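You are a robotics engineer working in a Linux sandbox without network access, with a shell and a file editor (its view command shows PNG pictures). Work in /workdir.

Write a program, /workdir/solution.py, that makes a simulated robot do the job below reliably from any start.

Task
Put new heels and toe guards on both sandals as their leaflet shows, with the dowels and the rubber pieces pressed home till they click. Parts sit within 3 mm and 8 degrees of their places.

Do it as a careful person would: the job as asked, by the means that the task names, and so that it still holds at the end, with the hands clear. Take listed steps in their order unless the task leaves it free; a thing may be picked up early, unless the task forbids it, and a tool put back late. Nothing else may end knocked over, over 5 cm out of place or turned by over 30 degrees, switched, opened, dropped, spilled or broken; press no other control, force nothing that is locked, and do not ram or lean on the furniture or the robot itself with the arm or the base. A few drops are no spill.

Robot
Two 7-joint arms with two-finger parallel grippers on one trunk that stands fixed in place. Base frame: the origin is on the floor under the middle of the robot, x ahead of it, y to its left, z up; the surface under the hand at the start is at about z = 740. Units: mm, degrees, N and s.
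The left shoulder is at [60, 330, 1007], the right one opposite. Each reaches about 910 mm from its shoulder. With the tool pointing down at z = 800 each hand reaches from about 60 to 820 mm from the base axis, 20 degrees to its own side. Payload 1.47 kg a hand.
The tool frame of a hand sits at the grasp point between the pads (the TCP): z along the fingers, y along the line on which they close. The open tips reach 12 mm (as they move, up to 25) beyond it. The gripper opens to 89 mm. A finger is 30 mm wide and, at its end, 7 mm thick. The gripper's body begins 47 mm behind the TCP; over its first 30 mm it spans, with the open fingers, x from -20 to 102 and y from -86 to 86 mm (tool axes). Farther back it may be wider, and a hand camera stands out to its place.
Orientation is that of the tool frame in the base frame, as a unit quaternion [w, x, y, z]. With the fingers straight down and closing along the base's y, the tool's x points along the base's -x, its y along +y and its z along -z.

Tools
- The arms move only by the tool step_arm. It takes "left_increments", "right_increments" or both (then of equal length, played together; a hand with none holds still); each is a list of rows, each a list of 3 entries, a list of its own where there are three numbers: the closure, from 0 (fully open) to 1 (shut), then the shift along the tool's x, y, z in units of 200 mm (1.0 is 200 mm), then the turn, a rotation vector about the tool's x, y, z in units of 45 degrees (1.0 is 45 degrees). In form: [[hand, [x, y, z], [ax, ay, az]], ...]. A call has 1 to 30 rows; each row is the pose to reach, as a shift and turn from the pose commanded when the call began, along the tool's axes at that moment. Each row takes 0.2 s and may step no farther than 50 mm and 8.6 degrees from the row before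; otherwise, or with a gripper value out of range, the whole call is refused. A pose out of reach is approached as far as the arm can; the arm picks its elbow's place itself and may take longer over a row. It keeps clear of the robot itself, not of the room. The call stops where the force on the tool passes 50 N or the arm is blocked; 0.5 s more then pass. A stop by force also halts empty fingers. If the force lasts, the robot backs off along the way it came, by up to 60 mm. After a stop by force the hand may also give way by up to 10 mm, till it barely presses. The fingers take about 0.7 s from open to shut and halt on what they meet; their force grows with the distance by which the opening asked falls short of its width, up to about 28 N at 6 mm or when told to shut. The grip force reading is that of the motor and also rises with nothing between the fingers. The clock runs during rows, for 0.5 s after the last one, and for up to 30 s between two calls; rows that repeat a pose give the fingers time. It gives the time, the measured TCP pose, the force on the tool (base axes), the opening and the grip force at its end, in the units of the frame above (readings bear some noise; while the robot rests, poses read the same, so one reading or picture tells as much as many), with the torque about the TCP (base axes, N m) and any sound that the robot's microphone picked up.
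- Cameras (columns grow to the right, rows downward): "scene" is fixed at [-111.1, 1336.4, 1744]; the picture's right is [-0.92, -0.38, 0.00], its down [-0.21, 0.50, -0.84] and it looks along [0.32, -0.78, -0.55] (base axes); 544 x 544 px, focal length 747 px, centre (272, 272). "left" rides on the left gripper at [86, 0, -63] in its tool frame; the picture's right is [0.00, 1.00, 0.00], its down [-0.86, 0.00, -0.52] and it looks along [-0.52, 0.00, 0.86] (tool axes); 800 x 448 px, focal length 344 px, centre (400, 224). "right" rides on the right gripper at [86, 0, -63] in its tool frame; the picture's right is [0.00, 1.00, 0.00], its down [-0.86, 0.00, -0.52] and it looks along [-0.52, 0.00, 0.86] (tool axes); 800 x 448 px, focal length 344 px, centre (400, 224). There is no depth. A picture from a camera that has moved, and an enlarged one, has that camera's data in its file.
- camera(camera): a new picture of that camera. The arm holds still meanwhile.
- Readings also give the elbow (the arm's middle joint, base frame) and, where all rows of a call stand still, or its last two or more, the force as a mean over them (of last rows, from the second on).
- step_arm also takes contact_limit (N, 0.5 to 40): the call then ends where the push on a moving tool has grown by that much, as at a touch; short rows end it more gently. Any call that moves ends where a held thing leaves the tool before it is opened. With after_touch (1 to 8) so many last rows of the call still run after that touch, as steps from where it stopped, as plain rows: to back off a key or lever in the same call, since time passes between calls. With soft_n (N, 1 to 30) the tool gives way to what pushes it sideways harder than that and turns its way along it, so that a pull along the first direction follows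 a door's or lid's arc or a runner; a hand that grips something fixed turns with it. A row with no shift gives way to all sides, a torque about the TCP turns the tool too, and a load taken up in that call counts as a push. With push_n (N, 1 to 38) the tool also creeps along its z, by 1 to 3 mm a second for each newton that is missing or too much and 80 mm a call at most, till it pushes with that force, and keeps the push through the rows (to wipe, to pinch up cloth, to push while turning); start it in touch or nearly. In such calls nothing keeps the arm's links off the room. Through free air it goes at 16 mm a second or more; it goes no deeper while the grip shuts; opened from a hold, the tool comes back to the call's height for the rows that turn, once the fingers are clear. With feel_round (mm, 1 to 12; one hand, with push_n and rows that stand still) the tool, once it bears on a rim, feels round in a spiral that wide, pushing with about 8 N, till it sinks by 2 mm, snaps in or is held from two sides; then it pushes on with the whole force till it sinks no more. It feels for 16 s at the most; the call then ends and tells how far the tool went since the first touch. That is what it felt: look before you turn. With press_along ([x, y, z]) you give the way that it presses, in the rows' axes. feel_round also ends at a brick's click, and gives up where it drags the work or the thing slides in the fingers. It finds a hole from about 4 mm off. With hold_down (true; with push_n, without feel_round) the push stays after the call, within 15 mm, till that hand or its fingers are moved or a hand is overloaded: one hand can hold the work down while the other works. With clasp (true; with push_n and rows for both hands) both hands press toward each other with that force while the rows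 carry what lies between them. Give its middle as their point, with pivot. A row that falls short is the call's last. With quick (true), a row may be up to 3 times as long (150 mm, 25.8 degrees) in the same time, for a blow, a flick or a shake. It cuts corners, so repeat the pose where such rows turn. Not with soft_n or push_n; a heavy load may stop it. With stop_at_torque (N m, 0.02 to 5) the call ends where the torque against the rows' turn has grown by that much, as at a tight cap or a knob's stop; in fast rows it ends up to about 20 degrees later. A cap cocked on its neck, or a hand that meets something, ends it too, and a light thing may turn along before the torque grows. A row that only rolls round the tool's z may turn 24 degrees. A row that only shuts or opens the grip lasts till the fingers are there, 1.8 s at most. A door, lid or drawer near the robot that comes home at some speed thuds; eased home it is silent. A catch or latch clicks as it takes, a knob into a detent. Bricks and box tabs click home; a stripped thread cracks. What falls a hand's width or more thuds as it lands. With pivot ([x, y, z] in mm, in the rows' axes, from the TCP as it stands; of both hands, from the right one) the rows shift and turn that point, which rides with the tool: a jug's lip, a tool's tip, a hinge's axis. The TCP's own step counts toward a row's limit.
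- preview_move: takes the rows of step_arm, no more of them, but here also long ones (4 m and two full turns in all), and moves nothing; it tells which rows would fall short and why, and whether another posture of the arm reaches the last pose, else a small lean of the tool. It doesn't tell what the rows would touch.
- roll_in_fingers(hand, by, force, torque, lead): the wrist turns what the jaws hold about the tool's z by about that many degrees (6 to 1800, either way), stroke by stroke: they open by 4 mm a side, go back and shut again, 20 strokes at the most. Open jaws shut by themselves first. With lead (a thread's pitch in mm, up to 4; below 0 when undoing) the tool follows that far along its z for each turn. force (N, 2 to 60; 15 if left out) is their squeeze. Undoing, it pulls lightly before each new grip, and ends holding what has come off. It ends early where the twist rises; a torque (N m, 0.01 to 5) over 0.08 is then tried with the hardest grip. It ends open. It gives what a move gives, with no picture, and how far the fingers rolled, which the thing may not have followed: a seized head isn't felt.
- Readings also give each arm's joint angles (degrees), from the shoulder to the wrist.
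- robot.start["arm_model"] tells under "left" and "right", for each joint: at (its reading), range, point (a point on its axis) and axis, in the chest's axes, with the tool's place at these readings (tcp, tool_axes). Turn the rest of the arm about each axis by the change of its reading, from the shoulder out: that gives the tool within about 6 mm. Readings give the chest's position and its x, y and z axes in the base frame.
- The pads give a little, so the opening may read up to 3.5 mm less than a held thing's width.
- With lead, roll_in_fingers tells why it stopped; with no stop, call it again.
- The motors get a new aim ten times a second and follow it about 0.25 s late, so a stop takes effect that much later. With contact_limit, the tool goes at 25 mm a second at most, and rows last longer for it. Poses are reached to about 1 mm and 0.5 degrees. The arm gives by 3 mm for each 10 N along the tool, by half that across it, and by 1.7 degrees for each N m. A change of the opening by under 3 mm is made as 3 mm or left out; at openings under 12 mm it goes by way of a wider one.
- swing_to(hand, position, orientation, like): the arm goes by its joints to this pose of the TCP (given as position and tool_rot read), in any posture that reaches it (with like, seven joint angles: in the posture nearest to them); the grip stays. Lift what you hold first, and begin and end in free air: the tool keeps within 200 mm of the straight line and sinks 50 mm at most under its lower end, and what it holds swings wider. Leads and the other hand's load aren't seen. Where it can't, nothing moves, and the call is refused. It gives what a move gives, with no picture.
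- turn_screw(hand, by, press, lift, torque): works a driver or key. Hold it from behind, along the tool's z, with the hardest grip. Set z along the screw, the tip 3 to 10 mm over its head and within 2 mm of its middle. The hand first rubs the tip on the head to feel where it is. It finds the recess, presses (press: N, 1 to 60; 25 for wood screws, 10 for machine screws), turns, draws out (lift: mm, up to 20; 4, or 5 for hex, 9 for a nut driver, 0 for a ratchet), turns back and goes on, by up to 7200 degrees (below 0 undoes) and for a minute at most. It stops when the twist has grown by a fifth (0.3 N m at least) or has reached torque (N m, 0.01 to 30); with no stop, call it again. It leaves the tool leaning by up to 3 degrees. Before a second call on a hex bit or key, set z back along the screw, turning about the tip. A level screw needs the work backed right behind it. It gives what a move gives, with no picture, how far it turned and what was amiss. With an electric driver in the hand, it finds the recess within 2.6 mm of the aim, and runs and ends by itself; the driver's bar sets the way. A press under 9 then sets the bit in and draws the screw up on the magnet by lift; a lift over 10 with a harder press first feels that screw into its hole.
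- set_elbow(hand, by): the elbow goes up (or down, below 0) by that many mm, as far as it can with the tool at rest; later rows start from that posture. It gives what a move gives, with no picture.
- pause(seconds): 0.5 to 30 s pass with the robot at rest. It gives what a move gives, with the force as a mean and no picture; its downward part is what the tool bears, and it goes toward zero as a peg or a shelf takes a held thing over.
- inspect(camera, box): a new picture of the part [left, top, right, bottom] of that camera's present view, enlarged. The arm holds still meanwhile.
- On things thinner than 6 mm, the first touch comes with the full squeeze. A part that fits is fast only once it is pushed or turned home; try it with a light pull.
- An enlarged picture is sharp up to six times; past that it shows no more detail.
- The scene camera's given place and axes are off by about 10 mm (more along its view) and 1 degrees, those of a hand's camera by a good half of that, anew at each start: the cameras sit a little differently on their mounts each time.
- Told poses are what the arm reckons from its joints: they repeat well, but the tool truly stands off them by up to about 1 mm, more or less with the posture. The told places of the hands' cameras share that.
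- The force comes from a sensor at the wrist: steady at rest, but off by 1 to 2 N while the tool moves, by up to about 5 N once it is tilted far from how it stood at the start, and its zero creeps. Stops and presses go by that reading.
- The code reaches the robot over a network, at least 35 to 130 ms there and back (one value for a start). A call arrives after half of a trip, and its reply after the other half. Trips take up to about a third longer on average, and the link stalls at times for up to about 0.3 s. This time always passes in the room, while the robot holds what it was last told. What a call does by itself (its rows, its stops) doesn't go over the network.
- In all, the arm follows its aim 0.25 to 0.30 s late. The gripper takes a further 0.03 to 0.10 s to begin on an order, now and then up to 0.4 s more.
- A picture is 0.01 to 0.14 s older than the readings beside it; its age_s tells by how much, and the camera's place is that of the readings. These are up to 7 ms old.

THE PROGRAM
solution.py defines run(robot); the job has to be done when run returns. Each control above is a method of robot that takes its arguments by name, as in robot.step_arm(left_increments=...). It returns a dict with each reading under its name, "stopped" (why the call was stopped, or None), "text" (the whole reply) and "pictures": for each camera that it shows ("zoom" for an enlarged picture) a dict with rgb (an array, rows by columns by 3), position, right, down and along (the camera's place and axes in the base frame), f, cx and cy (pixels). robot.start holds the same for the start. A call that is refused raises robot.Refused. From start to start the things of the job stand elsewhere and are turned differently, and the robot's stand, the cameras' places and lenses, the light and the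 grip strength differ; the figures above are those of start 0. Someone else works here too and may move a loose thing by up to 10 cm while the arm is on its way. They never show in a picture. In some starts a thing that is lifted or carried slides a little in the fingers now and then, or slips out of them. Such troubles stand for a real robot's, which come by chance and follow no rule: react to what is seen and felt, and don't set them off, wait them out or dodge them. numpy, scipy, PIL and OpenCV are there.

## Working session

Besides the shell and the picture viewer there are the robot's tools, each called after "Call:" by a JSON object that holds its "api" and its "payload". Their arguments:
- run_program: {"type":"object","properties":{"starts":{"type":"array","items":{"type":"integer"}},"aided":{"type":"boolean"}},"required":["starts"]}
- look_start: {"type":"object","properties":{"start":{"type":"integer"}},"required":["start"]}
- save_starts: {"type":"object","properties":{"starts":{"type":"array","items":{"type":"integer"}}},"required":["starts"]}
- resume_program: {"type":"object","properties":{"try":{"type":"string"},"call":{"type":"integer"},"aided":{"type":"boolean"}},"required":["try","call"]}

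Start 0 reads:
clock: 0.0
left_position: [343.2, 187.9, 1122.0]
left_tool_rot: [0.0, 0.0, 1.0, 0.0]
left_wrist_force: [0.0, 0.0, 0.0]
left_wrist_torque: [0.0, 0.0, 0.0]
left_grip_width: 88.8
left_gripper_force: 0.1
left_joint angles: [68.3, -35.6, -27.5, 118.6, -15.6, 93.7, -135.6]
left_elbow: [34.0, 462.0, 1272.0]
right_position: [445.5, -125.9, 1042.8]
right_tool_rot: [0.001, 0.0, 1.0, 0.0]
right_wrist_force: [0.0, 0.0, 0.0]
right_wrist_torque: [0.0, 0.0, 0.0]
right_grip_width: 88.8
right_gripper_force: 0.0
right_joint angles: [45.3, -8.8, -16.1, 113.6, -2.5, 74.8, -150.0]
right_elbow: [74.2, -336.9, 1304.0]
chest position: [0.2, -0.1, 1007.0]
chest axes: [[1.0, -0.0002, 0.0], [0.0002, 1.0, 0.0], [0.0, 0.0, 1.0]]
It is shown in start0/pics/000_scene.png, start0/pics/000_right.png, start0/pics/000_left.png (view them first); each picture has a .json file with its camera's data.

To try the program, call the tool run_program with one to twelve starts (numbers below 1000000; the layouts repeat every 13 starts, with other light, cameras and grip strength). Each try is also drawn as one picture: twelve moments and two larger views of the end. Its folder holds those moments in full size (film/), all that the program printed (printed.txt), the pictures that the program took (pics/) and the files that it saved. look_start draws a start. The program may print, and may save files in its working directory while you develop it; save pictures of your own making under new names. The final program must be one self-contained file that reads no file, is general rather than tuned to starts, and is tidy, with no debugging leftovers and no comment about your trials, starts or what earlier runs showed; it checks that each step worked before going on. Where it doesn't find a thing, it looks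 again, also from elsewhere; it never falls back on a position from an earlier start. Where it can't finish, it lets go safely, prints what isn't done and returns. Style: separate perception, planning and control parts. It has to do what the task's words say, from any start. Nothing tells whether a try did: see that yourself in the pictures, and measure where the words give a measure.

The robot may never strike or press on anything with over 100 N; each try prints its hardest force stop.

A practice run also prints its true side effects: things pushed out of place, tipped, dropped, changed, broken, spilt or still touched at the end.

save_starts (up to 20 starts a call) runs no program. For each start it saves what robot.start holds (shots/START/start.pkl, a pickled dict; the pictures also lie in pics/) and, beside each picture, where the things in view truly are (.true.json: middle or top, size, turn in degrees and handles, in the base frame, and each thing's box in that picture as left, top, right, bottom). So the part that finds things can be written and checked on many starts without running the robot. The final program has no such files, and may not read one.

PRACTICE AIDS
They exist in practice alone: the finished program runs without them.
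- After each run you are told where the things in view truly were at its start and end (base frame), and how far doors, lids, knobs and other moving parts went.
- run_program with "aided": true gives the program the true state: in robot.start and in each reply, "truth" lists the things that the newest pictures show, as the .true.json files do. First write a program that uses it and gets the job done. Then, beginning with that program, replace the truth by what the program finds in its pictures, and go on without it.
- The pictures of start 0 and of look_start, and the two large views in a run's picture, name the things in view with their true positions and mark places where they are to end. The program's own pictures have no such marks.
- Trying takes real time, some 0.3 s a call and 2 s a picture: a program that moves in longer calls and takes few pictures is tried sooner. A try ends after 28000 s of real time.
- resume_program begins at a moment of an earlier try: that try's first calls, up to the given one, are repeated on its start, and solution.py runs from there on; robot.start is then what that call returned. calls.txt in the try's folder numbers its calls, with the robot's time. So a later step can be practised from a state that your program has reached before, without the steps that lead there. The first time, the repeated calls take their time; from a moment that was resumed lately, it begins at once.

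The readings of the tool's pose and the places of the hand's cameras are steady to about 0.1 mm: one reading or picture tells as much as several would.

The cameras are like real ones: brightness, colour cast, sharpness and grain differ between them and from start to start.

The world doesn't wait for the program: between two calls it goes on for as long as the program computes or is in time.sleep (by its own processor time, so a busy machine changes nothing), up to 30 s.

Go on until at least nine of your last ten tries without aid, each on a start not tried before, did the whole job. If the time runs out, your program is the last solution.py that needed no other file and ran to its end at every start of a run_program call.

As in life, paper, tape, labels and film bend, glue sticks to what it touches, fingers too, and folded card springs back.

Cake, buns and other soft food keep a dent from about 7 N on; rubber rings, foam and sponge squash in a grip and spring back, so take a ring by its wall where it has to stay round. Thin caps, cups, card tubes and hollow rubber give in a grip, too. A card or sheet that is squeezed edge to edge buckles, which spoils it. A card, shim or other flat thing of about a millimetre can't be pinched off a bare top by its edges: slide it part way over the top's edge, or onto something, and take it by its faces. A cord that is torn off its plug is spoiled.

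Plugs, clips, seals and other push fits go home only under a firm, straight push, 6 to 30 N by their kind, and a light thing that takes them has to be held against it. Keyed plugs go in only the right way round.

```bash
cd /workdir; ls -laR . | head -50; for f in start0/pics/*.json; do echo $f; cat $f; echo; done; nproc; free -g; python3 -c "import cv2, scipy, numpy; print(cv2.__version__, scipy.__version__, numpy.__version__)"
```

```text
.:
total 16
drwxr-xr-x  4 agent agent 4096 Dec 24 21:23 .
drwxr-xr-x 22 root  root  4096 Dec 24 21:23 ..
drwxr-xr-x  2 agent agent 4096 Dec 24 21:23 pics
drwxr-xr-x  3 agent agent 4096 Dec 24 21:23 start0

./pics:
total 8
drwxr-xr-x 2 agent agent 4096 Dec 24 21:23 .
drwxr-xr-x 4 agent agent 4096 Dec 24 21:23 ..

./start0:
total 12
drwxr-xr-x 3 agent agent 4096 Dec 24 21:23 .
drwxr-xr-x 4 agent agent 4096 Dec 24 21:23 ..
drwxr-xr-x 2 agent agent 4096 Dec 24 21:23 pics

./start0/pics:
total 1588
drwxr-xr-x 2 agent agent   4096 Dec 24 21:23 .
drwxr-xr-x 3 agent agent   4096 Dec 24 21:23 ..
-rw-r--r-- 1 agent agent    193 Jan  1  1970 000_left.json
-rw-r--r-- 1 agent agent 563482 Jan  1  1970 000_left.png
-rw-r--r-- 1 agent agent    195 Jan  1  1970 000_right.json
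-rw-r--r-- 1 agent agent 518733 Jan  1  1970 000_right.png
-rw-r--r-- 1 agent agent    199 Jan  1  1970 000_scene.json
-rw-r--r-- 1 agent agent 516289 Jan  1  1970 000_scene.png
start0/pics/000_left.json
{"position": [257.2, 188.6, 1185.1], "right": [0.0001, 1.0, 0.0008], "down": [0.8562, -0.0005, 0.5167], "along": [0.5167, 0.0007, -0.8562], "f": 344.1, "cx": 400.0, "cy": 224.0, "age_s": 0.042}
start0/pics/000_right.json
{"position": [360.3, -126.9, 1106.2], "right": [-0.0004, 1.0, 0.0017], "down": [0.8554, -0.0006, 0.5178], "along": [0.5178, 0.0016, -0.8554], "f": 344.1, "cx": 400.0, "cy": 224.0, "age_s": 0.045}
start0/pics/000_scene.json
{"position": [-111.1, 1336.4, 1744.0], "right": [-0.9247, -0.3806, 0.0], "down": [-0.2075, 0.5041, -0.8383], "along": [0.3191, -0.7752, -0.5452], "f": 747.3, "cx": 272.0, "cy": 272.0, "age_s": 0.114}
2
               total        used        free      shared  buff/cache   available
Mem:               3           0           3           0           0           3
Swap:              0           0           0
4.12.0 1.16.1 2.3.5
```

View /workdir/start0/pics/000_scene.png

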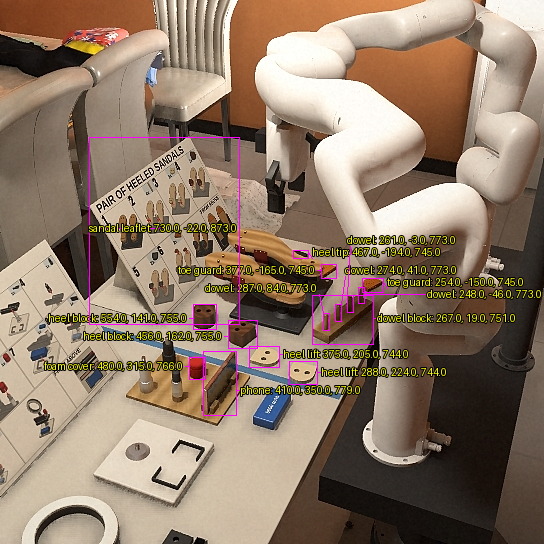

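View /workdir/start0/pics/000_right.png

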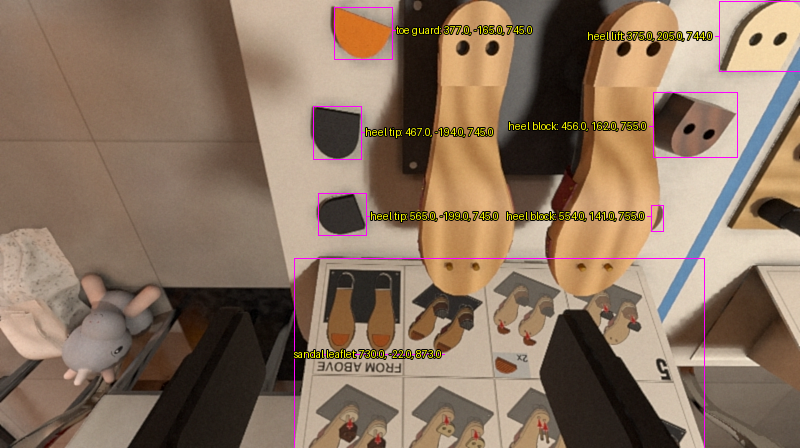

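View /workdir/start0/pics/000_left.png

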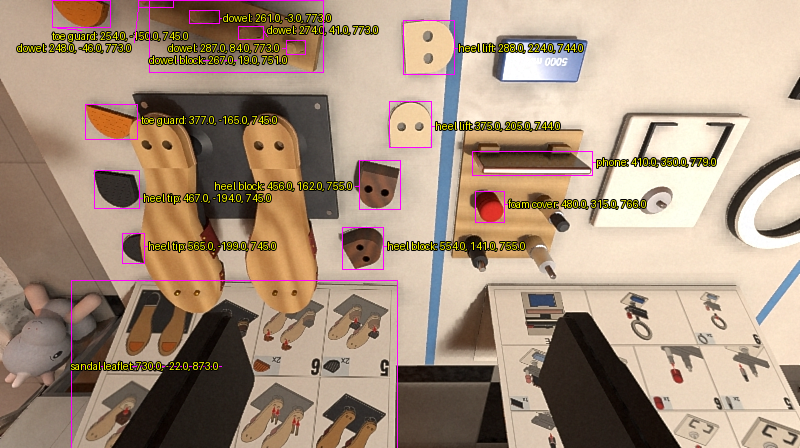

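Call:
{"api": "save_starts", "payload": {"starts": [0,1,2,3,4,5,6,7,8,9,10,11,12]}}

```text
shots/0: start.pkl, pics/000_scene.true.json, pics/000_right.true.json, pics/000_left.true.json
shots/1: start.pkl, pics/000_scene.true.json, pics/000_right.true.json, pics/000_left.true.json
shots/2: start.pkl, pics/000_scene.true.json, pics/000_right.true.json, pics/000_left.true.json
shots/3: start.pkl, pics/000_scene.true.json, pics/000_right.true.json, pics/000_left.true.json
shots/4: start.pkl, pics/000_scene.true.json, pics/000_right.true.json, pics/000_left.true.json
shots/5: start.pkl, pics/000_scene.true.json, pics/000_right.true.json, pics/000_left.true.json
shots/6: start.pkl, pics/000_scene.true.json, pics/000_right.true.json, pics/000_left.true.json
shots/7: start.pkl, pics/000_scene.true.json, pics/000_right.true.json, pics/000_left.true.json
shots/8: start.pkl, pics/000_scene.true.json, pics/000_right.true.json, pics/000_left.true.json
shots/9: start.pkl, pics/000_scene.true.json, pics/000_right.true.json, pics/000_left.true.json
shots/10: start.pkl, pics/000_scene.true.json, pics/000_right.true.json, pics/000_left.true.json
shots/11: start.pkl, pics/000_scene.true.json, pics/000_right.true.json, pics/000_left.true.json
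shots/12: start.pkl, pics/000_scene.true.json, pics/000_right.true.json, pics/000_left.true.json
```

```bash
cd /workdir; ls -R shots | head -40; cat shots/0/pics/*right*.true.json | head -c 6000
```

```text
shots:
0
1
10
11
12
2
3
4
5
6
7
8
9

shots/0:
pics
start.pkl

shots/0/pics:
000_left.json
000_left.png
000_left.true.json
000_right.json
000_right.png
000_right.true.json
000_scene.json
000_scene.png
000_scene.true.json

shots/1:
pics
start.pkl

shots/1/pics:
000_left.json
000_left.png
000_left.true.json
000_right.json
000_right.png
{"time_s": 0.0, "things": [{"name": "heel lift", "centre": [288.0, 224.0, 744.0], "size": [53.0, 56.0, 8.0], "yaw": -175.0, "tilt": 0, "foot_top_z": [740.0, 748.0]}, {"name": "heel block", "centre": [456.0, 162.0, 755.0], "size": [52.0, 55.0, 30.0], "yaw": 76.0, "tilt": 0, "foot_top_z": [740.0, 770.0], "box": [653, 92, 737, 157]}, {"name": "heel lift", "centre": [375.0, 205.0, 744.0], "size": [53.0, 56.0, 8.0], "yaw": -89.0, "tilt": 0, "foot_top_z": [740.0, 748.0], "box": [719, 1, 800, 71]}, {"name": "heel block", "centre": [554.0, 141.0, 755.0], "size": [52.0, 55.0, 30.0], "yaw": -158.0, "tilt": 0, "foot_top_z": [740.0, 770.0], "box": [651, 205, 663, 231]}, {"name": "dowel", "centre": [287.0, 84.0, 773.0], "size": [10.0, 10.0, 56.0], "yaw": -107.0, "tilt": 0, "foot_top_z": [745.0, 801.0]}, {"name": "dowel", "centre": [274.0, 41.0, 773.0], "size": [10.0, 10.0, 56.0], "yaw": -107.0, "tilt": 0, "foot_top_z": [745.0, 801.0]}, {"name": "heel tip", "centre": [467.0, -194.0, 745.0], "size": [47.0, 50.0, 10.0], "yaw": 81.0, "tilt": 0, "foot_top_z": [740.0, 750.0], "box": [313, 106, 361, 159]}, {"name": "toe guard", "centre": [254.0, -150.0, 745.0], "size": [52.0, 33.0, 10.0], "yaw": -116.0, "tilt": 0, "foot_top_z": [740.0, 750.0]}, {"name": "dowel",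 "centre": [261.0, -3.0, 773.0], "size": [10.0, 10.0, 56.0], "yaw": -107.0, "tilt": 0, "foot_top_z": [745.0, 801.0]}, {"name": "dowel", "centre": [248.0, -46.0, 773.0], "size": [10.0, 10.0, 56.0], "yaw": -107.0, "tilt": 0, "foot_top_z": [745.0, 801.0]}, {"name": "heel tip", "centre": [565.0, -199.0, 745.0], "size": [47.0, 50.0, 10.0], "yaw": 15.0, "tilt": 0, "foot_top_z": [740.0, 750.0], "box": [318, 193, 366, 235]}, {"name": "toe guard", "centre": [377.0, -165.0, 745.0], "size": [52.0, 33.0, 10.0], "yaw": -108.0, "tilt": 0, "foot_top_z": [740.0, 750.0], "box": [334, 7, 392, 59]}, {"name": "sandal leaflet", "centre": [730.0, -22.0, 873.0], "size": [420.0, 193.0, 265.0], "yaw": -91.0, "tilt": 0, "foot_top_z": [740.0, 1005.0], "box": [294, 258, 704, 448]}, {"name": "dowel block", "centre": [267.0, 19.0, 751.0], "size": [170.0, 44.0, 22.0], "yaw": -107.0, "tilt": 0, "foot_top_z": [740.0, 762.0]}, {"name": "phone", "centre": [410.0, 350.0, 779.0], "size": [128.0, 9.0, 62.0], "yaw": -90.0, "tilt": 0, "foot_top_z": [748.0, 810.0]}, {"name": "foam cover", "centre": [480.0, 315.0, 766.0], "size": [32.0, 32.0, 36.0], "yaw": -90.0, "tilt": 0, "foot_top_z": [748.0, 784.0]}]}
```

```bash
cd /workdir; cat > t1.py <<'E'
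import pickle, json, numpy as np
s=pickle.load(open('shots/0/start.pkl','rb'))
for k,v in s.items():
    if k=='pictures':
        for c,p in v.items(): print(c,{a:(b if a!='rgb' else b.shape) for a,b in p.items()})
    else: print(k,repr(v)[:2500])
for i in range(13):
    s=pickle.load(open(f'shots/{i}/start.pkl','rb'))
    print('---',i,s['left_position'],s['right_position'],s['left_tool_rot'],s['right_tool_rot'], s.get('chest position'), s['pictures']['scene']['position'])
    d={}
    for c in ('scene','left','right'):
        for t in json.load(open(f'shots/{i}/pics/000_{c}.true.json'))['things']:
            d[(t['name'],tuple(t['centre']))]=t
    for k in sorted(d): print('  ',k[0],k[1],d[k]['size'],d[k]['yaw'])
E
python3 t1.py
```

```text
stopped None
text 'clock: 0.0\nleft_position: [343.2, 187.9, 1122.0]\nleft_tool_rot: [0.0, 0.0, 1.0, 0.0]\nleft_wrist_force: [0.0, 0.0, 0.0]\nleft_wrist_torque: [0.0, 0.0, 0.0]\nleft_grip_width: 88.8\nleft_gripper_force: 0.1\nleft_joint angles: [68.3, -35.6, -27.5, 118.6, -15.6, 93.7, -135.6]\nleft_elbow: [34.0, 462.0, 1272.0]\nright_position: [445.5, -125.9, 1042.8]\nright_tool_rot: [0.001, 0.0, 1.0, 0.0]\nright_wrist_force: [0.0, 0.0, 0.0]\nright_wrist_torque: [0.0, 0.0, 0.0]\nright_grip_width: 88.8\nright_gripper_force: 0.0\nright_joint angles: [45.3, -8.8, -16.1, 113.6, -2.5, 74.8, -150.0]\nright_elbow: [74.2, -336.9, 1304.0]\nchest position: [0.2, -0.1, 1007.0]\nchest axes: [[1.0, -0.0002, 0.0], [0.0002, 1.0, 0.0], [0.0, 0.0, 1.0]]'
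clock 0.0
left_position [343.2, 187.9, 1122.0]
left_tool_rot [0.0, 0.0, 1.0, 0.0]
left_wrist_force [0.0, 0.0, 0.0]
left_wrist_torque [0.0, 0.0, 0.0]
left_grip_width 88.8
left_gripper_force 0.1
left_joint angles [68.3, -35.6, -27.5, 118.6, -15.6, 93.7, -135.6]
left_elbow [34.0, 462.0, 1272.0]
right_position [445.5, -125.9, 1042.8]
right_tool_rot [0.001, 0.0, 1.0, 0.0]
right_wrist_force [0.0, 0.0, 0.0]
right_wrist_torque [0.0, 0.0, 0.0]
right_grip_width 88.8
right_gripper_force 0.0
right_joint angles [45.3, -8.8, -16.1, 113.6, -2.5, 74.8, -150.0]
right_elbow [74.2, -336.9, 1304.0]
chest position [0.2, -0.1, 1007.0]
chest axes [[1.0, -0.0002, 0.0], [0.0002, 1.0, 0.0], [0.0, 0.0, 1.0]]
scene {'position': array([-111.1, 1336.4, 1744. ]), 'right': array([-0.9247, -0.3806,  0.    ]), 'down': array([-0.2075,  0.5041, -0.8383]), 'along': array([ 0.3191, -0.7752, -0.5452]), 'f': 747.3, 'cx': 272.0, 'cy': 272.0, 'age_s': 0.114, 'rgb': (544, 544, 3)}
right {'position': array([ 360.3, -126.9, 1106.2]), 'right': array([-4.0e-04,  1.0e+00,  1.7e-03]), 'down': array([ 8.554e-01, -6.000e-04,  5.178e-01]), 'along': array([ 0.5178,  0.0016, -0.8554]), 'f': 344.1, 'cx': 400.0, 'cy': 224.0, 'age_s': 0.045, 'rgb': (448, 800, 3)}
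left {'position': array([ 257.2,  188.6, 1185.1]), 'right': array([1.e-04, 1.e+00, 8.e-04]), 'down': array([ 8.562e-01, -5.000e-04,  5.167e-01]), 'along': array([ 5.167e-01,  7.000e-04, -8.562e-01]), 'f': 344.1, 'cx': 400.0, 'cy': 224.0, 'age_s': 0.042, 'rgb': (448, 800, 3)}
arm_model {'left': {'at': [68.35, -35.57, -27.45, 118.57, -15.58, 93.68, -135.62], 'range': [[-175.0, 175.0], [-116.0, 118.0], [-175.0, 175.0], [-3.0, 181.0], [-175.0, 175.0], [-95.0, 178.0], [-175.0, 175.0]], 'point': [[60.0, 330.0, 0.0], [60.0, 330.0, 0.0], [-2.9, 488.4, 238.3], [33.6, 462.1, 265.4], [288.9, 241.2, 362.0], [288.9, 241.2, 362.0], [343.2, 188.0, 265.0]], 'axis': [[0.0, 0.0, -1.0], [0.9294, 0.369, 0.0], [0.2146, -0.5407, -0.8134], [0.6864, 0.6759, -0.2682], [-0.7129, 0.6984, -0.0644], [0.6998, 0.7143, -0.0002], [-0.0001, 0.0003, 1.0]], 'slides': [False, False, False, False, False, False, False], 'tcp': [343.2, 187.9, 115.2], 'tool_axes': [[-1.0, 0.0005, -0.0001], [0.0005, 1.0, -0.0003], [0.0001, -0.0003, -1.0]]}, 'right': {'at': [45.26, -8.78, -16.08, 113.61, -2.53, 74.76, -149.96], 'range': [[-175.0, 175.0], [-116.0, 118.0], [-175.0, 175.0], [-3.0, 181.0], [-175.0, 175.0], [-95.0, 178.0], [-175.0, 175.0]], 'point': [[60.0, -330.0, 0.0], [60.0, -330.0, 0.0], [28.5, -361.8, 289.6], [73.9, -336.6, 297.3], [379.4, -164.0, 282.4], [379.4, -164.0, 282.4], [445.4, -126.0, 185.5]], 'axis': [[0.0, 0.0, 1.0], [-0.7103, 0.7039, 0.0], [-0.1074, -0.1084, 0.9883], [-0.4898, 0.8708, 0.0423], [0.8358, 0.4828, -0.2615], [-0.5003, 0.8658, -0.0004], [0.0015, 0.0004, -1.0]], 'slides': [False, False, False, False, False, False, False], 'tcp': [445.6, -125.9, 35.8], 'tool_axes': [[-1.0, 0.0002, -0.0015], [0.0002, 1.0, 0.0004], [0.0015, 0.0004, -1.0]]}}
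--- 0 [343.2, 187.9, 1122.0] [445.5, -125.9, 1042.8] [0.0, 0.0, 1.0, 0.0] [0.001, 0.0, 1.0, 0.0] [0.2, -0.1, 1007.0] [-111.1 1336.4 1744. ]
   dowel (248.0, -46.0, 773.0) [10.0, 10.0, 56.0] -107.0
   dowel (261.0, -3.0, 773.0) [10.0, 10.0, 56.0] -107.0
   dowel (274.0, 41.0, 773.0) [10.0, 10.0, 56.0] -107.0
   dowel (287.0, 84.0, 773.0) [10.0, 10.0, 56.0] -107.0
   dowel block (267.0, 19.0, 751.0) [170.0, 44.0, 22.0] -107.0
   foam cover (480.0, 315.0, 766.0) [32.0, 32.0, 36.0] -90.0
   heel block (456.0, 162.0, 755.0) [52.0, 55.0, 30.0] 76.0
   heel block (554.0, 141.0, 755.0) [52.0, 55.0, 30.0] -158.0
   heel lift (288.0, 224.0, 744.0) [53.0, 56.0, 8.0] -175.0
   heel lift (375.0, 205.0, 744.0) [53.0, 56.0, 8.0] -89.0
   heel tip (467.0, -194.0, 745.0) [47.0, 50.0, 10.0] 81.0
   heel tip (565.0, -199.0, 745.0) [47.0, 50.0, 10.0] 15.0
   phone (410.0, 350.0, 779.0) [128.0, 9.0, 62.0] -90.0
   sandal leaflet (730.0, -22.0, 873.0) [420.0, 193.0, 265.0] -91.0
   toe guard (254.0, -150.0, 745.0) [52.0, 33.0, 10.0] -116.0
   toe guard (377.0, -165.0, 745.0) [52.0, 33.0, 10.0] -108.0
--- 1 [366.6, 137.3, 1106.0] [350.2, -175.3, 1097.7] [0.0, 0.0, 1.0, 0.0] [0.0, 0.0, 1.0, 0.0] [-0.1, -0.1, 1007.0] [ 233.9 -626.8 1492.4]
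   battery pack (400.0, 350.0, 751.0) [90.0, 43.0, 22.0] -90.0
   dowel (346.0, -72.0, 773.0) [10.0, 10.0, 56.0] -104.0
   dowel (357.0, -28.0, 773.0) [10.0, 10.0, 56.0] -104.0
   dowel (368.0, 15.0, 773.0) [10.0, 10.0, 56.0] -104.0
   dowel (379.0, 59.0, 773.0) [10.0, 10.0, 56.0] -104.0
   dowel block (362.0, -7.0, 751.0) [170.0, 44.0, 22.0] -104.0
   foam cover (580.0, 315.0, 766.0) [32.0, 32.0, 36.0] -90.0
   heel block (502.0, 147.0, 755.0) [52.0, 55.0, 30.0] -82.0
   heel block (649.0, 150.0, 755.0) [52.0, 55.0, 30.0] 63.0
   heel lift (409.0, 157.0, 744.0) [53.0, 56.0, 8.0] -111.0
   heel lift (414.0, 245.0, 744.0) [53.0, 56.0, 8.0] 16.0
   heel tip (541.0, -199.0, 745.0) [47.0, 50.0, 10.0] -105.0
   heel tip (662.0, -207.0, 745.0) [47.0, 50.0, 10.0] 156.0
   phone (510.0, 350.0, 779.0) [128.0, 9.0, 62.0] -90.0
   toe guard (427.0, -142.0, 745.0) [52.0, 33.0, 10.0] -93.0
   toe guard (462.0, -232.0, 745.0) [52.0, 33.0, 10.0] 86.0
--- 2 [355.3, 164.4, 1097.8] [377.5, -106.4, 1063.7] [0.0, 0.0, 1.0, 0.0] [0.0, 0.002, 1.0, 0.0] [0.0, -0.1, 1007.0] [ 201.6 -636.9 1515.8]
   battery pack (400.0, 350.0, 751.0) [90.0, 43.0, 22.0] -90.0
   dowel (339.0, 90.0, 773.0) [10.0, 10.0, 56.0] -88.0
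   dowel (340.0, 45.0, 773.0) [10.0, 10.0, 56.0] -88.0
   dowel (342.0, 0.0, 773.0) [10.0, 10.0, 56.0] -88.0
   dowel (343.0, -45.0, 773.0) [10.0, 10.0, 56.0] -88.0
   dowel block (341.0, 22.0, 751.0) [170.0, 44.0, 22.0] -88.0
   foam cover (580.0, 315.0, 766.0) [32.0, 32.0, 36.0] -90.0
   heel block (592.0, 195.0, 755.0) [52.0, 55.0, 30.0] 135.0
   heel block (682.0, 188.0, 755.0) [52.0, 55.0, 30.0] -150.0
   heel lift (379.0, 217.0, 744.0) [53.0, 56.0, 8.0] 148.0
   heel lift (433.0, 131.0, 744.0) [53.0, 56.0, 8.0] -78.0
   heel tip (449.0, -179.0, 745.0) [47.0, 50.0, 10.0] 147.0
   heel tip (694.0, -233.0, 745.0) [47.0, 50.0, 10.0] -1.0
   phone (510.0, 350.0, 779.0) [128.0, 9.0, 62.0] -90.0
   toe guard (525.0, -217.0, 745.0) [52.0, 33.0, 10.0] 176.0
   toe guard (598.0, -209.0, 745.0) [52.0, 33.0, 10.0] -123.0
--- 3 [359.7, 154.9, 1131.3] [427.9, -176.1, 1035.5] [0.0, 0.001, 1.0, 0.0] [0.0, 0.0, 1.0, 0.0] [-0.2, 0.1, 1007.2] [ 147.7  666.5 1431.8]
   dowel (315.0, -57.0, 773.0) [10.0, 10.0, 56.0] -91.0
   dowel (316.0, -12.0, 773.0) [10.0, 10.0, 56.0] -91.0
   dowel (317.0, 33.0, 773.0) [10.0, 10.0, 56.0] -91.0
   dowel (318.0, 78.0, 773.0) [10.0, 10.0, 56.0] -91.0
   dowel block (316.0, 10.0, 751.0) [170.0, 44.0, 22.0] -91.0
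   foam cover (480.0, 315.0, 766.0) [32.0, 32.0, 36.0] -90.0
   heel block (482.0, 148.0, 755.0) [52.0, 55.0, 30.0] 5.0
   heel block (563.0, 202.0, 755.0) [52.0, 55.0, 30.0] -173.0
   heel lift (255.0, 199.0, 744.0) [53.0, 56.0, 8.0] -8.0
   heel lift (379.0, 177.0, 744.0) [53.0, 56.0, 8.0] -39.0
   heel tip (405.0, -239.0, 745.0) [47.0, 50.0, 10.0] -154.0
   heel tip (587.0, -197.0, 745.0) [47.0, 50.0, 10.0] 40.0
   phone (410.0, 350.0, 779.0) [128.0, 9.0, 62.0] -90.0
   sandal leaflet (719.0, 67.0, 873.0) [420.0, 193.0, 265.0] -89.0
   toe guard (236.0, -128.0, 745.0) [52.0, 33.0, 10.0] -98.0
   toe guard (497.0, -188.0, 745.0) [52.0, 33.0, 10.0] -83.0
--- 4 [412.8, 209.7, 1096.0] [453.4, -94.8, 1049.2] [0.001, 0.001, 1.0, 0.0] [0.0, 0.0, 1.0, 0.0] [-0.1, 0.0, 1007.1] [  85.3 1039.9 1521.1]
   dowel (294.0, 97.0, 773.0) [10.0, 10.0, 56.0] -86.0
   dowel (298.0, 52.0, 773.0) [10.0, 10.0, 56.0] -86.0
   dowel (301.0, 7.0, 773.0) [10.0, 10.0, 56.0] -86.0
   dowel (305.0, -38.0, 773.0) [10.0, 10.0, 56.0] -86.0
   dowel block (299.0, 29.0, 751.0) [170.0, 44.0, 22.0] -86.0
   foam cover (480.0, 365.0, 766.0) [32.0, 32.0, 36.0] -90.0
   heel block (314.0, 276.0, 755.0) [52.0, 55.0, 30.0] -95.0
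   heel block (493.0, 219.0, 755.0) [52.0, 55.0, 30.0] -14.0
   heel lift (293.0, 190.0, 744.0) [53.0, 56.0, 8.0] -168.0
   heel lift (392.0, 253.0, 744.0) [53.0, 56.0, 8.0] -90.0
   heel tip (381.0, -164.0, 745.0) [47.0, 50.0, 10.0] 6.0
   heel tip (469.0, -132.0, 745.0) [47.0, 50.0, 10.0] 152.0
   phone (410.0, 400.0, 779.0) [128.0, 9.0, 62.0] -90.0
   toe guard (276.0, -119.0, 745.0) [52.0, 33.0, 10.0] -1.0
   toe guard (378.0, -94.0, 745.0) [52.0, 33.0, 10.0] 44.0
   upper pole (550.0, 355.0, 781.0) [27.0, 26.0, 66.0] -90.0
--- 5 [340.8, 192.5, 1127.2] [425.3, -181.3, 1039.6] [0.0, 0.0, 1.0, 0.0] [0.0, 0.0, 1.0, 0.002] [0.1, -0.1, 1006.9] [  23.6 -116.8 1739.2]
   battery pack (300.0, 350.0, 751.0) [90.0, 43.0, 22.0] -90.0
   dowel (231.0, -72.0, 773.0) [10.0, 10.0, 56.0] -94.0
   dowel (234.0, -27.0, 773.0) [10.0, 10.0, 56.0] -94.0
   dowel (237.0, 18.0, 773.0) [10.0, 10.0, 56.0] -94.0
   dowel (240.0, 63.0, 773.0) [10.0, 10.0, 56.0] -94.0
   dowel block (235.0, -5.0, 751.0) [170.0, 44.0, 22.0] -94.0
   foam cover (480.0, 315.0, 766.0) [32.0, 32.0, 36.0] -90.0
   heel block (434.0, 188.0, 755.0) [52.0, 55.0, 30.0] -91.0
   heel block (573.0, 168.0, 755.0) [52.0, 55.0, 30.0] -13.0
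   heel lift (274.0, 200.0, 744.0) [53.0, 56.0, 8.0] 146.0
   heel lift (359.0, 160.0, 744.0) [53.0, 56.0, 8.0] -89.0
   heel tip (403.0, -169.0, 745.0) [47.0, 50.0, 10.0] -63.0
   heel tip (566.0, -180.0, 745.0) [47.0, 50.0, 10.0] -26.0
   phone (410.0, 350.0, 779.0) [128.0, 9.0, 62.0] -90.0
   toe guard (251.0, -148.0, 745.0) [52.0, 33.0, 10.0] 101.0
   toe guard (323.0, -146.0, 745.0) [52.0, 33.0, 10.0] -2.0
--- 6 [390.5, 31.2, 1076.4] [390.3, -249.0, 1070.3] [0.0, 0.0, 1.0, 0.0] [0.0, 0.001, 1.0, 0.0] [0.0, -0.1, 1006.9] [ 178.5  591.9 1422.3]
   dowel (281.0, -21.0, 773.0) [10.0, 10.0, 56.0] -78.0
   dowel (291.0, -65.0, 773.0) [10.0, 10.0, 56.0] -78.0
   dowel (300.0, -109.0, 773.0) [10.0, 10.0, 56.0] -78.0
   dowel (310.0, -153.0, 773.0) [10.0, 10.0, 56.0] -78.0
   dowel block (296.0, -87.0, 751.0) [170.0, 44.0, 22.0] -78.0
   foam cover (480.0, 215.0, 766.0) [32.0, 32.0, 36.0] -90.0
   heel block (421.0, 50.0, 755.0) [52.0, 55.0, 30.0] -122.0
   heel block (509.0, 54.0, 755.0) [52.0, 55.0, 30.0] -85.0
   heel lift (302.0, 151.0, 744.0) [53.0, 56.0, 8.0] -147.0
   heel lift (311.0, 53.0, 744.0) [53.0, 56.0, 8.0] 71.0
   heel tip (431.0, -300.0, 745.0) [47.0, 50.0, 10.0] -149.0
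   heel tip (529.0, -291.0, 745.0) [47.0, 50.0, 10.0] -140.0
   phone (410.0, 250.0, 779.0) [128.0, 9.0, 62.0] -90.0
   toe guard (290.0, -293.0, 745.0) [52.0, 33.0, 10.0] -155.0
   toe guard (358.0, -264.0, 745.0) [52.0, 33.0, 10.0] -91.0
   upper pole (550.0, 205.0, 781.0) [27.0, 26.0, 66.0] -90.0
--- 7 [325.5, 217.5, 1139.7] [386.2, -66.0, 1083.7] [0.0, 0.0, 1.0, 0.0] [0.0, 0.001, 1.0, -0.001] [0.1, 0.2, 1006.9] [ 121.9  849.1 1788.8]
   battery pack (350.0, 400.0, 751.0) [90.0, 43.0, 22.0] -90.0
   dowel (334.0, -26.0, 773.0) [10.0, 10.0, 56.0] -92.0
   dowel (335.0, 19.0, 773.0) [10.0, 10.0, 56.0] -92.0
   dowel (337.0, 64.0, 773.0) [10.0, 10.0, 56.0] -92.0
   dowel (338.0, 109.0, 773.0) [10.0, 10.0, 56.0] -92.0
   dowel block (336.0, 42.0, 751.0) [170.0, 44.0, 22.0] -92.0
   foam cover (530.0, 365.0, 766.0) [32.0, 32.0, 36.0] -90.0
   heel block (599.0, 174.0, 755.0) [52.0, 55.0, 30.0] 64.0
   heel block (623.0, 266.0, 755.0) [52.0, 55.0, 30.0] -161.0
   heel lift (288.0, 195.0, 744.0) [53.0, 56.0, 8.0] -5.0
   heel lift (413.0, 206.0, 744.0) [53.0, 56.0, 8.0] -115.0
   heel tip (444.0, -113.0, 745.0) [47.0, 50.0, 10.0] 6.0
   heel tip (562.0, -160.0, 745.0) [47.0, 50.0, 10.0] 62.0
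   phone (460.0, 400.0, 779.0) [128.0, 9.0, 62.0] -90.0
   toe guard (290.0, -88.0, 745.0) [52.0, 33.0, 10.0] -87.0
   toe guard (362.0, -167.0, 745.0) [52.0, 33.0, 10.0] -1.0
--- 8 [426.7, 178.6, 1040.1] [409.2, -216.0, 1073.0] [0.0, 0.0, 1.0, 0.0] [0.001, 0.0, 1.0, 0.0] [0.1, 0.0, 1007.1] [  61.   -13.4 1794.9]
   dowel (271.0, -82.0, 773.0) [10.0, 10.0, 56.0] -97.0
   dowel (277.0, -38.0, 773.0) [10.0, 10.0, 56.0] -97.0
   dowel (283.0, 7.0, 773.0) [10.0, 10.0, 56.0] -97.0
   dowel (288.0, 52.0, 773.0) [10.0, 10.0, 56.0] -97.0
   foam cover (480.0, 315.0, 766.0) [32.0, 32.0, 36.0] -90.0
   heel block (447.0, 193.0, 755.0) [52.0, 55.0, 30.0] 112.0
   heel block (546.0, 137.0, 755.0) [52.0, 55.0, 30.0] 129.0
   heel lift (297.0, 138.0, 744.0) [53.0, 56.0, 8.0] 92.0
   heel lift (327.0, 247.0, 744.0) [53.0, 56.0, 8.0] -177.0
   heel tip (532.0, -148.0, 745.0) [47.0, 50.0, 10.0] -117.0
   heel tip (627.0, -229.0, 745.0) [47.0, 50.0, 10.0] 98.0
   microphone (480.0, 395.0, 786.0) [20.0, 20.0, 67.0] -90.0
   phone (410.0, 350.0, 779.0) [128.0, 9.0, 62.0] -90.0
   toe guard (448.0, -182.0, 745.0) [52.0, 33.0, 10.0] 40.0
   toe guard (551.0, -219.0, 745.0) [52.0, 33.0, 10.0] -169.0
   upper pole (550.0, 305.0, 781.0) [27.0, 26.0, 66.0] -90.0
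--- 9 [358.6, 158.0, 1119.1] [422.2, -189.1, 1071.8] [0.0, 0.0, 1.0, 0.0] [0.001, 0.0, 1.0, 0.0] [0.0, 0.2, 1006.9] [  39.6   12.1 1723.8]
   battery pack (300.0, 350.0, 751.0) [90.0, 43.0, 22.0] -90.0
   dowel (274.0, 65.0, 773.0) [10.0, 10.0, 56.0] -89.0
   dowel (275.0, 20.0, 773.0) [10.0, 10.0, 56.0] -89.0
   dowel (276.0, -25.0, 773.0) [10.0, 10.0, 56.0] -89.0
   dowel (277.0, -70.0, 773.0) [10.0, 10.0, 56.0] -89.0
   dowel block (276.0, -2.0, 751.0) [170.0, 44.0, 22.0] -89.0
   foam cover (480.0, 315.0, 766.0) [32.0, 32.0, 36.0] -90.0
   heel block (263.0, 154.0, 755.0) [52.0, 55.0, 30.0] -77.0
   heel block (453.0, 181.0, 755.0) [52.0, 55.0, 30.0] -29.0
   heel lift (301.0, 238.0, 744.0) [53.0, 56.0, 8.0] 65.0
   heel lift (349.0, 148.0, 744.0) [53.0, 56.0, 8.0] -135.0
   heel tip (457.0, -218.0, 745.0) [47.0, 50.0, 10.0] -25.0
   heel tip (543.0, -191.0, 745.0) [47.0, 50.0, 10.0] 16.0
   phone (410.0, 350.0, 779.0) [128.0, 9.0, 62.0] -90.0
   toe guard (242.0, -155.0, 745.0) [52.0, 33.0, 10.0] 36.0
   toe guard (327.0, -185.0, 745.0) [52.0, 33.0, 10.0] -174.0
--- 10 [378.2, 101.5, 1065.6] [442.6, -222.0, 1077.0] [0.002, 0.001, 1.0, 0.001] [0.001, 0.001, 1.0, 0.002] [-0.1, 0.1, 1006.9] [ 181.6  832.8 1676.5]
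   battery pack (450.0, 300.0, 751.0) [90.0, 43.0, 22.0] -90.0
   dowel (425.0, -128.0, 773.0) [10.0, 10.0, 56.0] -90.0
   dowel (425.0, -83.0, 773.0) [10.0, 10.0, 56.0] -90.0
   dowel (425.0, -38.0, 773.0) [10.0, 10.0, 56.0] -90.0
   dowel (425.0, 7.0, 773.0) [10.0, 10.0, 56.0] -90.0
   dowel block (425.0, -60.0, 751.0) [170.0, 44.0, 22.0] -90.0
   foam cover (630.0, 265.0, 766.0) [32.0, 32.0, 36.0] -90.0
   heel block (555.0, 119.0, 755.0) [52.0, 55.0, 30.0] 125.0
   heel block (708.0, 104.0, 755.0) [52.0, 55.0, 30.0] 108.0
   heel lift (413.0, 109.0, 744.0) [53.0, 56.0, 8.0] -138.0
   heel lift (439.0, 203.0, 744.0) [53.0, 56.0, 8.0] -84.0
   heel tip (638.0, -284.0, 745.0) [47.0, 50.0, 10.0] 40.0
   heel tip (685.0, -199.0, 745.0) [47.0, 50.0, 10.0] 52.0
   phone (560.0, 300.0, 779.0) [128.0, 9.0, 62.0] -90.0
   toe guard (426.0, -190.0, 745.0) [52.0, 33.0, 10.0] -149.0
   toe guard (512.0, -253.0, 745.0) [52.0, 33.0, 10.0] -149.0
--- 11 [397.5, 236.4, 1111.0] [493.3, -101.2, 1049.5] [0.002, 0.0, 1.0, 0.0] [0.0, 0.001, 1.0, 0.0] [-0.1, -0.0, 1007.1] [ 220.1   87.7 1800. ]
   dowel (290.0, 70.0, 773.0) [10.0, 10.0, 56.0] -89.0
   dowel (291.0, 25.0, 773.0) [10.0, 10.0, 56.0] -89.0
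   dowel (292.0, -20.0, 773.0) [10.0, 10.0, 56.0] -89.0
   dowel (293.0, -65.0, 773.0) [10.0, 10.0, 56.0] -89.0
   dowel block (291.0, 2.0, 751.0) [170.0, 44.0, 22.0] -89.0
   foam cover (480.0, 365.0, 766.0) [32.0, 32.0, 36.0] -90.0
   heel block (412.0, 199.0, 755.0) [52.0, 55.0, 30.0] 41.0
   heel block (537.0, 200.0, 755.0) [52.0, 55.0, 30.0] 87.0
   heel lift (263.0, 295.0, 744.0) [53.0, 56.0, 8.0] 97.0
   heel lift (300.0, 200.0, 744.0) [53.0, 56.0, 8.0] -21.0
   heel tip (487.0, -157.0, 745.0) [47.0, 50.0, 10.0] 85.0
   heel tip (564.0, -160.0, 745.0) [47.0, 50.0, 10.0] 158.0
   phone (410.0, 400.0, 779.0) [128.0, 9.0, 62.0] -90.0
   sandal leaflet (734.0, 40.0, 873.0) [420.0, 193.0, 265.0] -90.0
   toe guard (248.0, -133.0, 745.0) [52.0, 33.0, 10.0] -146.0
   toe guard (326.0, -130.0, 745.0) [52.0, 33.0, 10.0] -92.0
--- 12 [402.8, 228.4, 1102.6] [439.9, -143.4, 1060.4] [0.001, -0.001, 1.0, 0.001] [0.0, 0.0, 1.0, 0.0] [0.1, 0.2, 1007.0] [ 113.1   69.  1777.2]
   dowel (284.0, -82.0, 773.0) [10.0, 10.0, 56.0] -92.0
   dowel (286.0, -37.0, 773.0) [10.0, 10.0, 56.0] -92.0
   dowel (287.0, 8.0, 773.0) [10.0, 10.0, 56.0] -92.0
   dowel (289.0, 53.0, 773.0) [10.0, 10.0, 56.0] -92.0
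   dowel block (287.0, -14.0, 751.0) [170.0, 44.0, 22.0] -92.0
   foam cover (480.0, 315.0, 766.0) [32.0, 32.0, 36.0] -90.0
   heel block (387.0, 143.0, 755.0) [52.0, 55.0, 30.0] 109.0
   heel block (528.0, 193.0, 755.0) [52.0, 55.0, 30.0] 77.0
   heel lift (273.0, 220.0, 744.0) [53.0, 56.0, 8.0] -39.0
   heel lift (288.0, 129.0, 744.0) [53.0, 56.0, 8.0] -68.0
   heel tip (479.0, -185.0, 745.0) [47.0, 50.0, 10.0] -101.0
   heel tip (569.0, -225.0, 745.0) [47.0, 50.0, 10.0] -147.0
   microphone (480.0, 395.0, 786.0) [20.0, 20.0, 67.0] -90.0
   phone (410.0, 350.0, 779.0) [128.0, 9.0, 62.0] -90.0
   toe guard (287.0, -192.0, 745.0) [52.0, 33.0, 10.0] 76.0
   toe guard (374.0, -218.0, 745.0) [52.0, 33.0, 10.0] -69.0
```

```bash
cd /workdir; cat > t2.py <<'E'
import pickle, numpy as np, cv2
ims=[]
for i in range(13):
    s=pickle.load(open(f'shots/{i}/start.pkl','rb'))
    ims.append(s['pictures'])
for name,rng in (('a',range(0,4)),('b',range(4,8)),('c',range(8,13))):
    rows=[np.hstack([cv2.resize(ims[i]['scene']['rgb'],(448,448)),ims[i]['left']['rgb'],ims[i]['right']['rgb']]) for i in rng]
    cv2.imwrite(f'pics/ov_{name}.png',np.vstack(rows)[:,:,::-1])
E
python3 t2.py
```

```text
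(no output)
```

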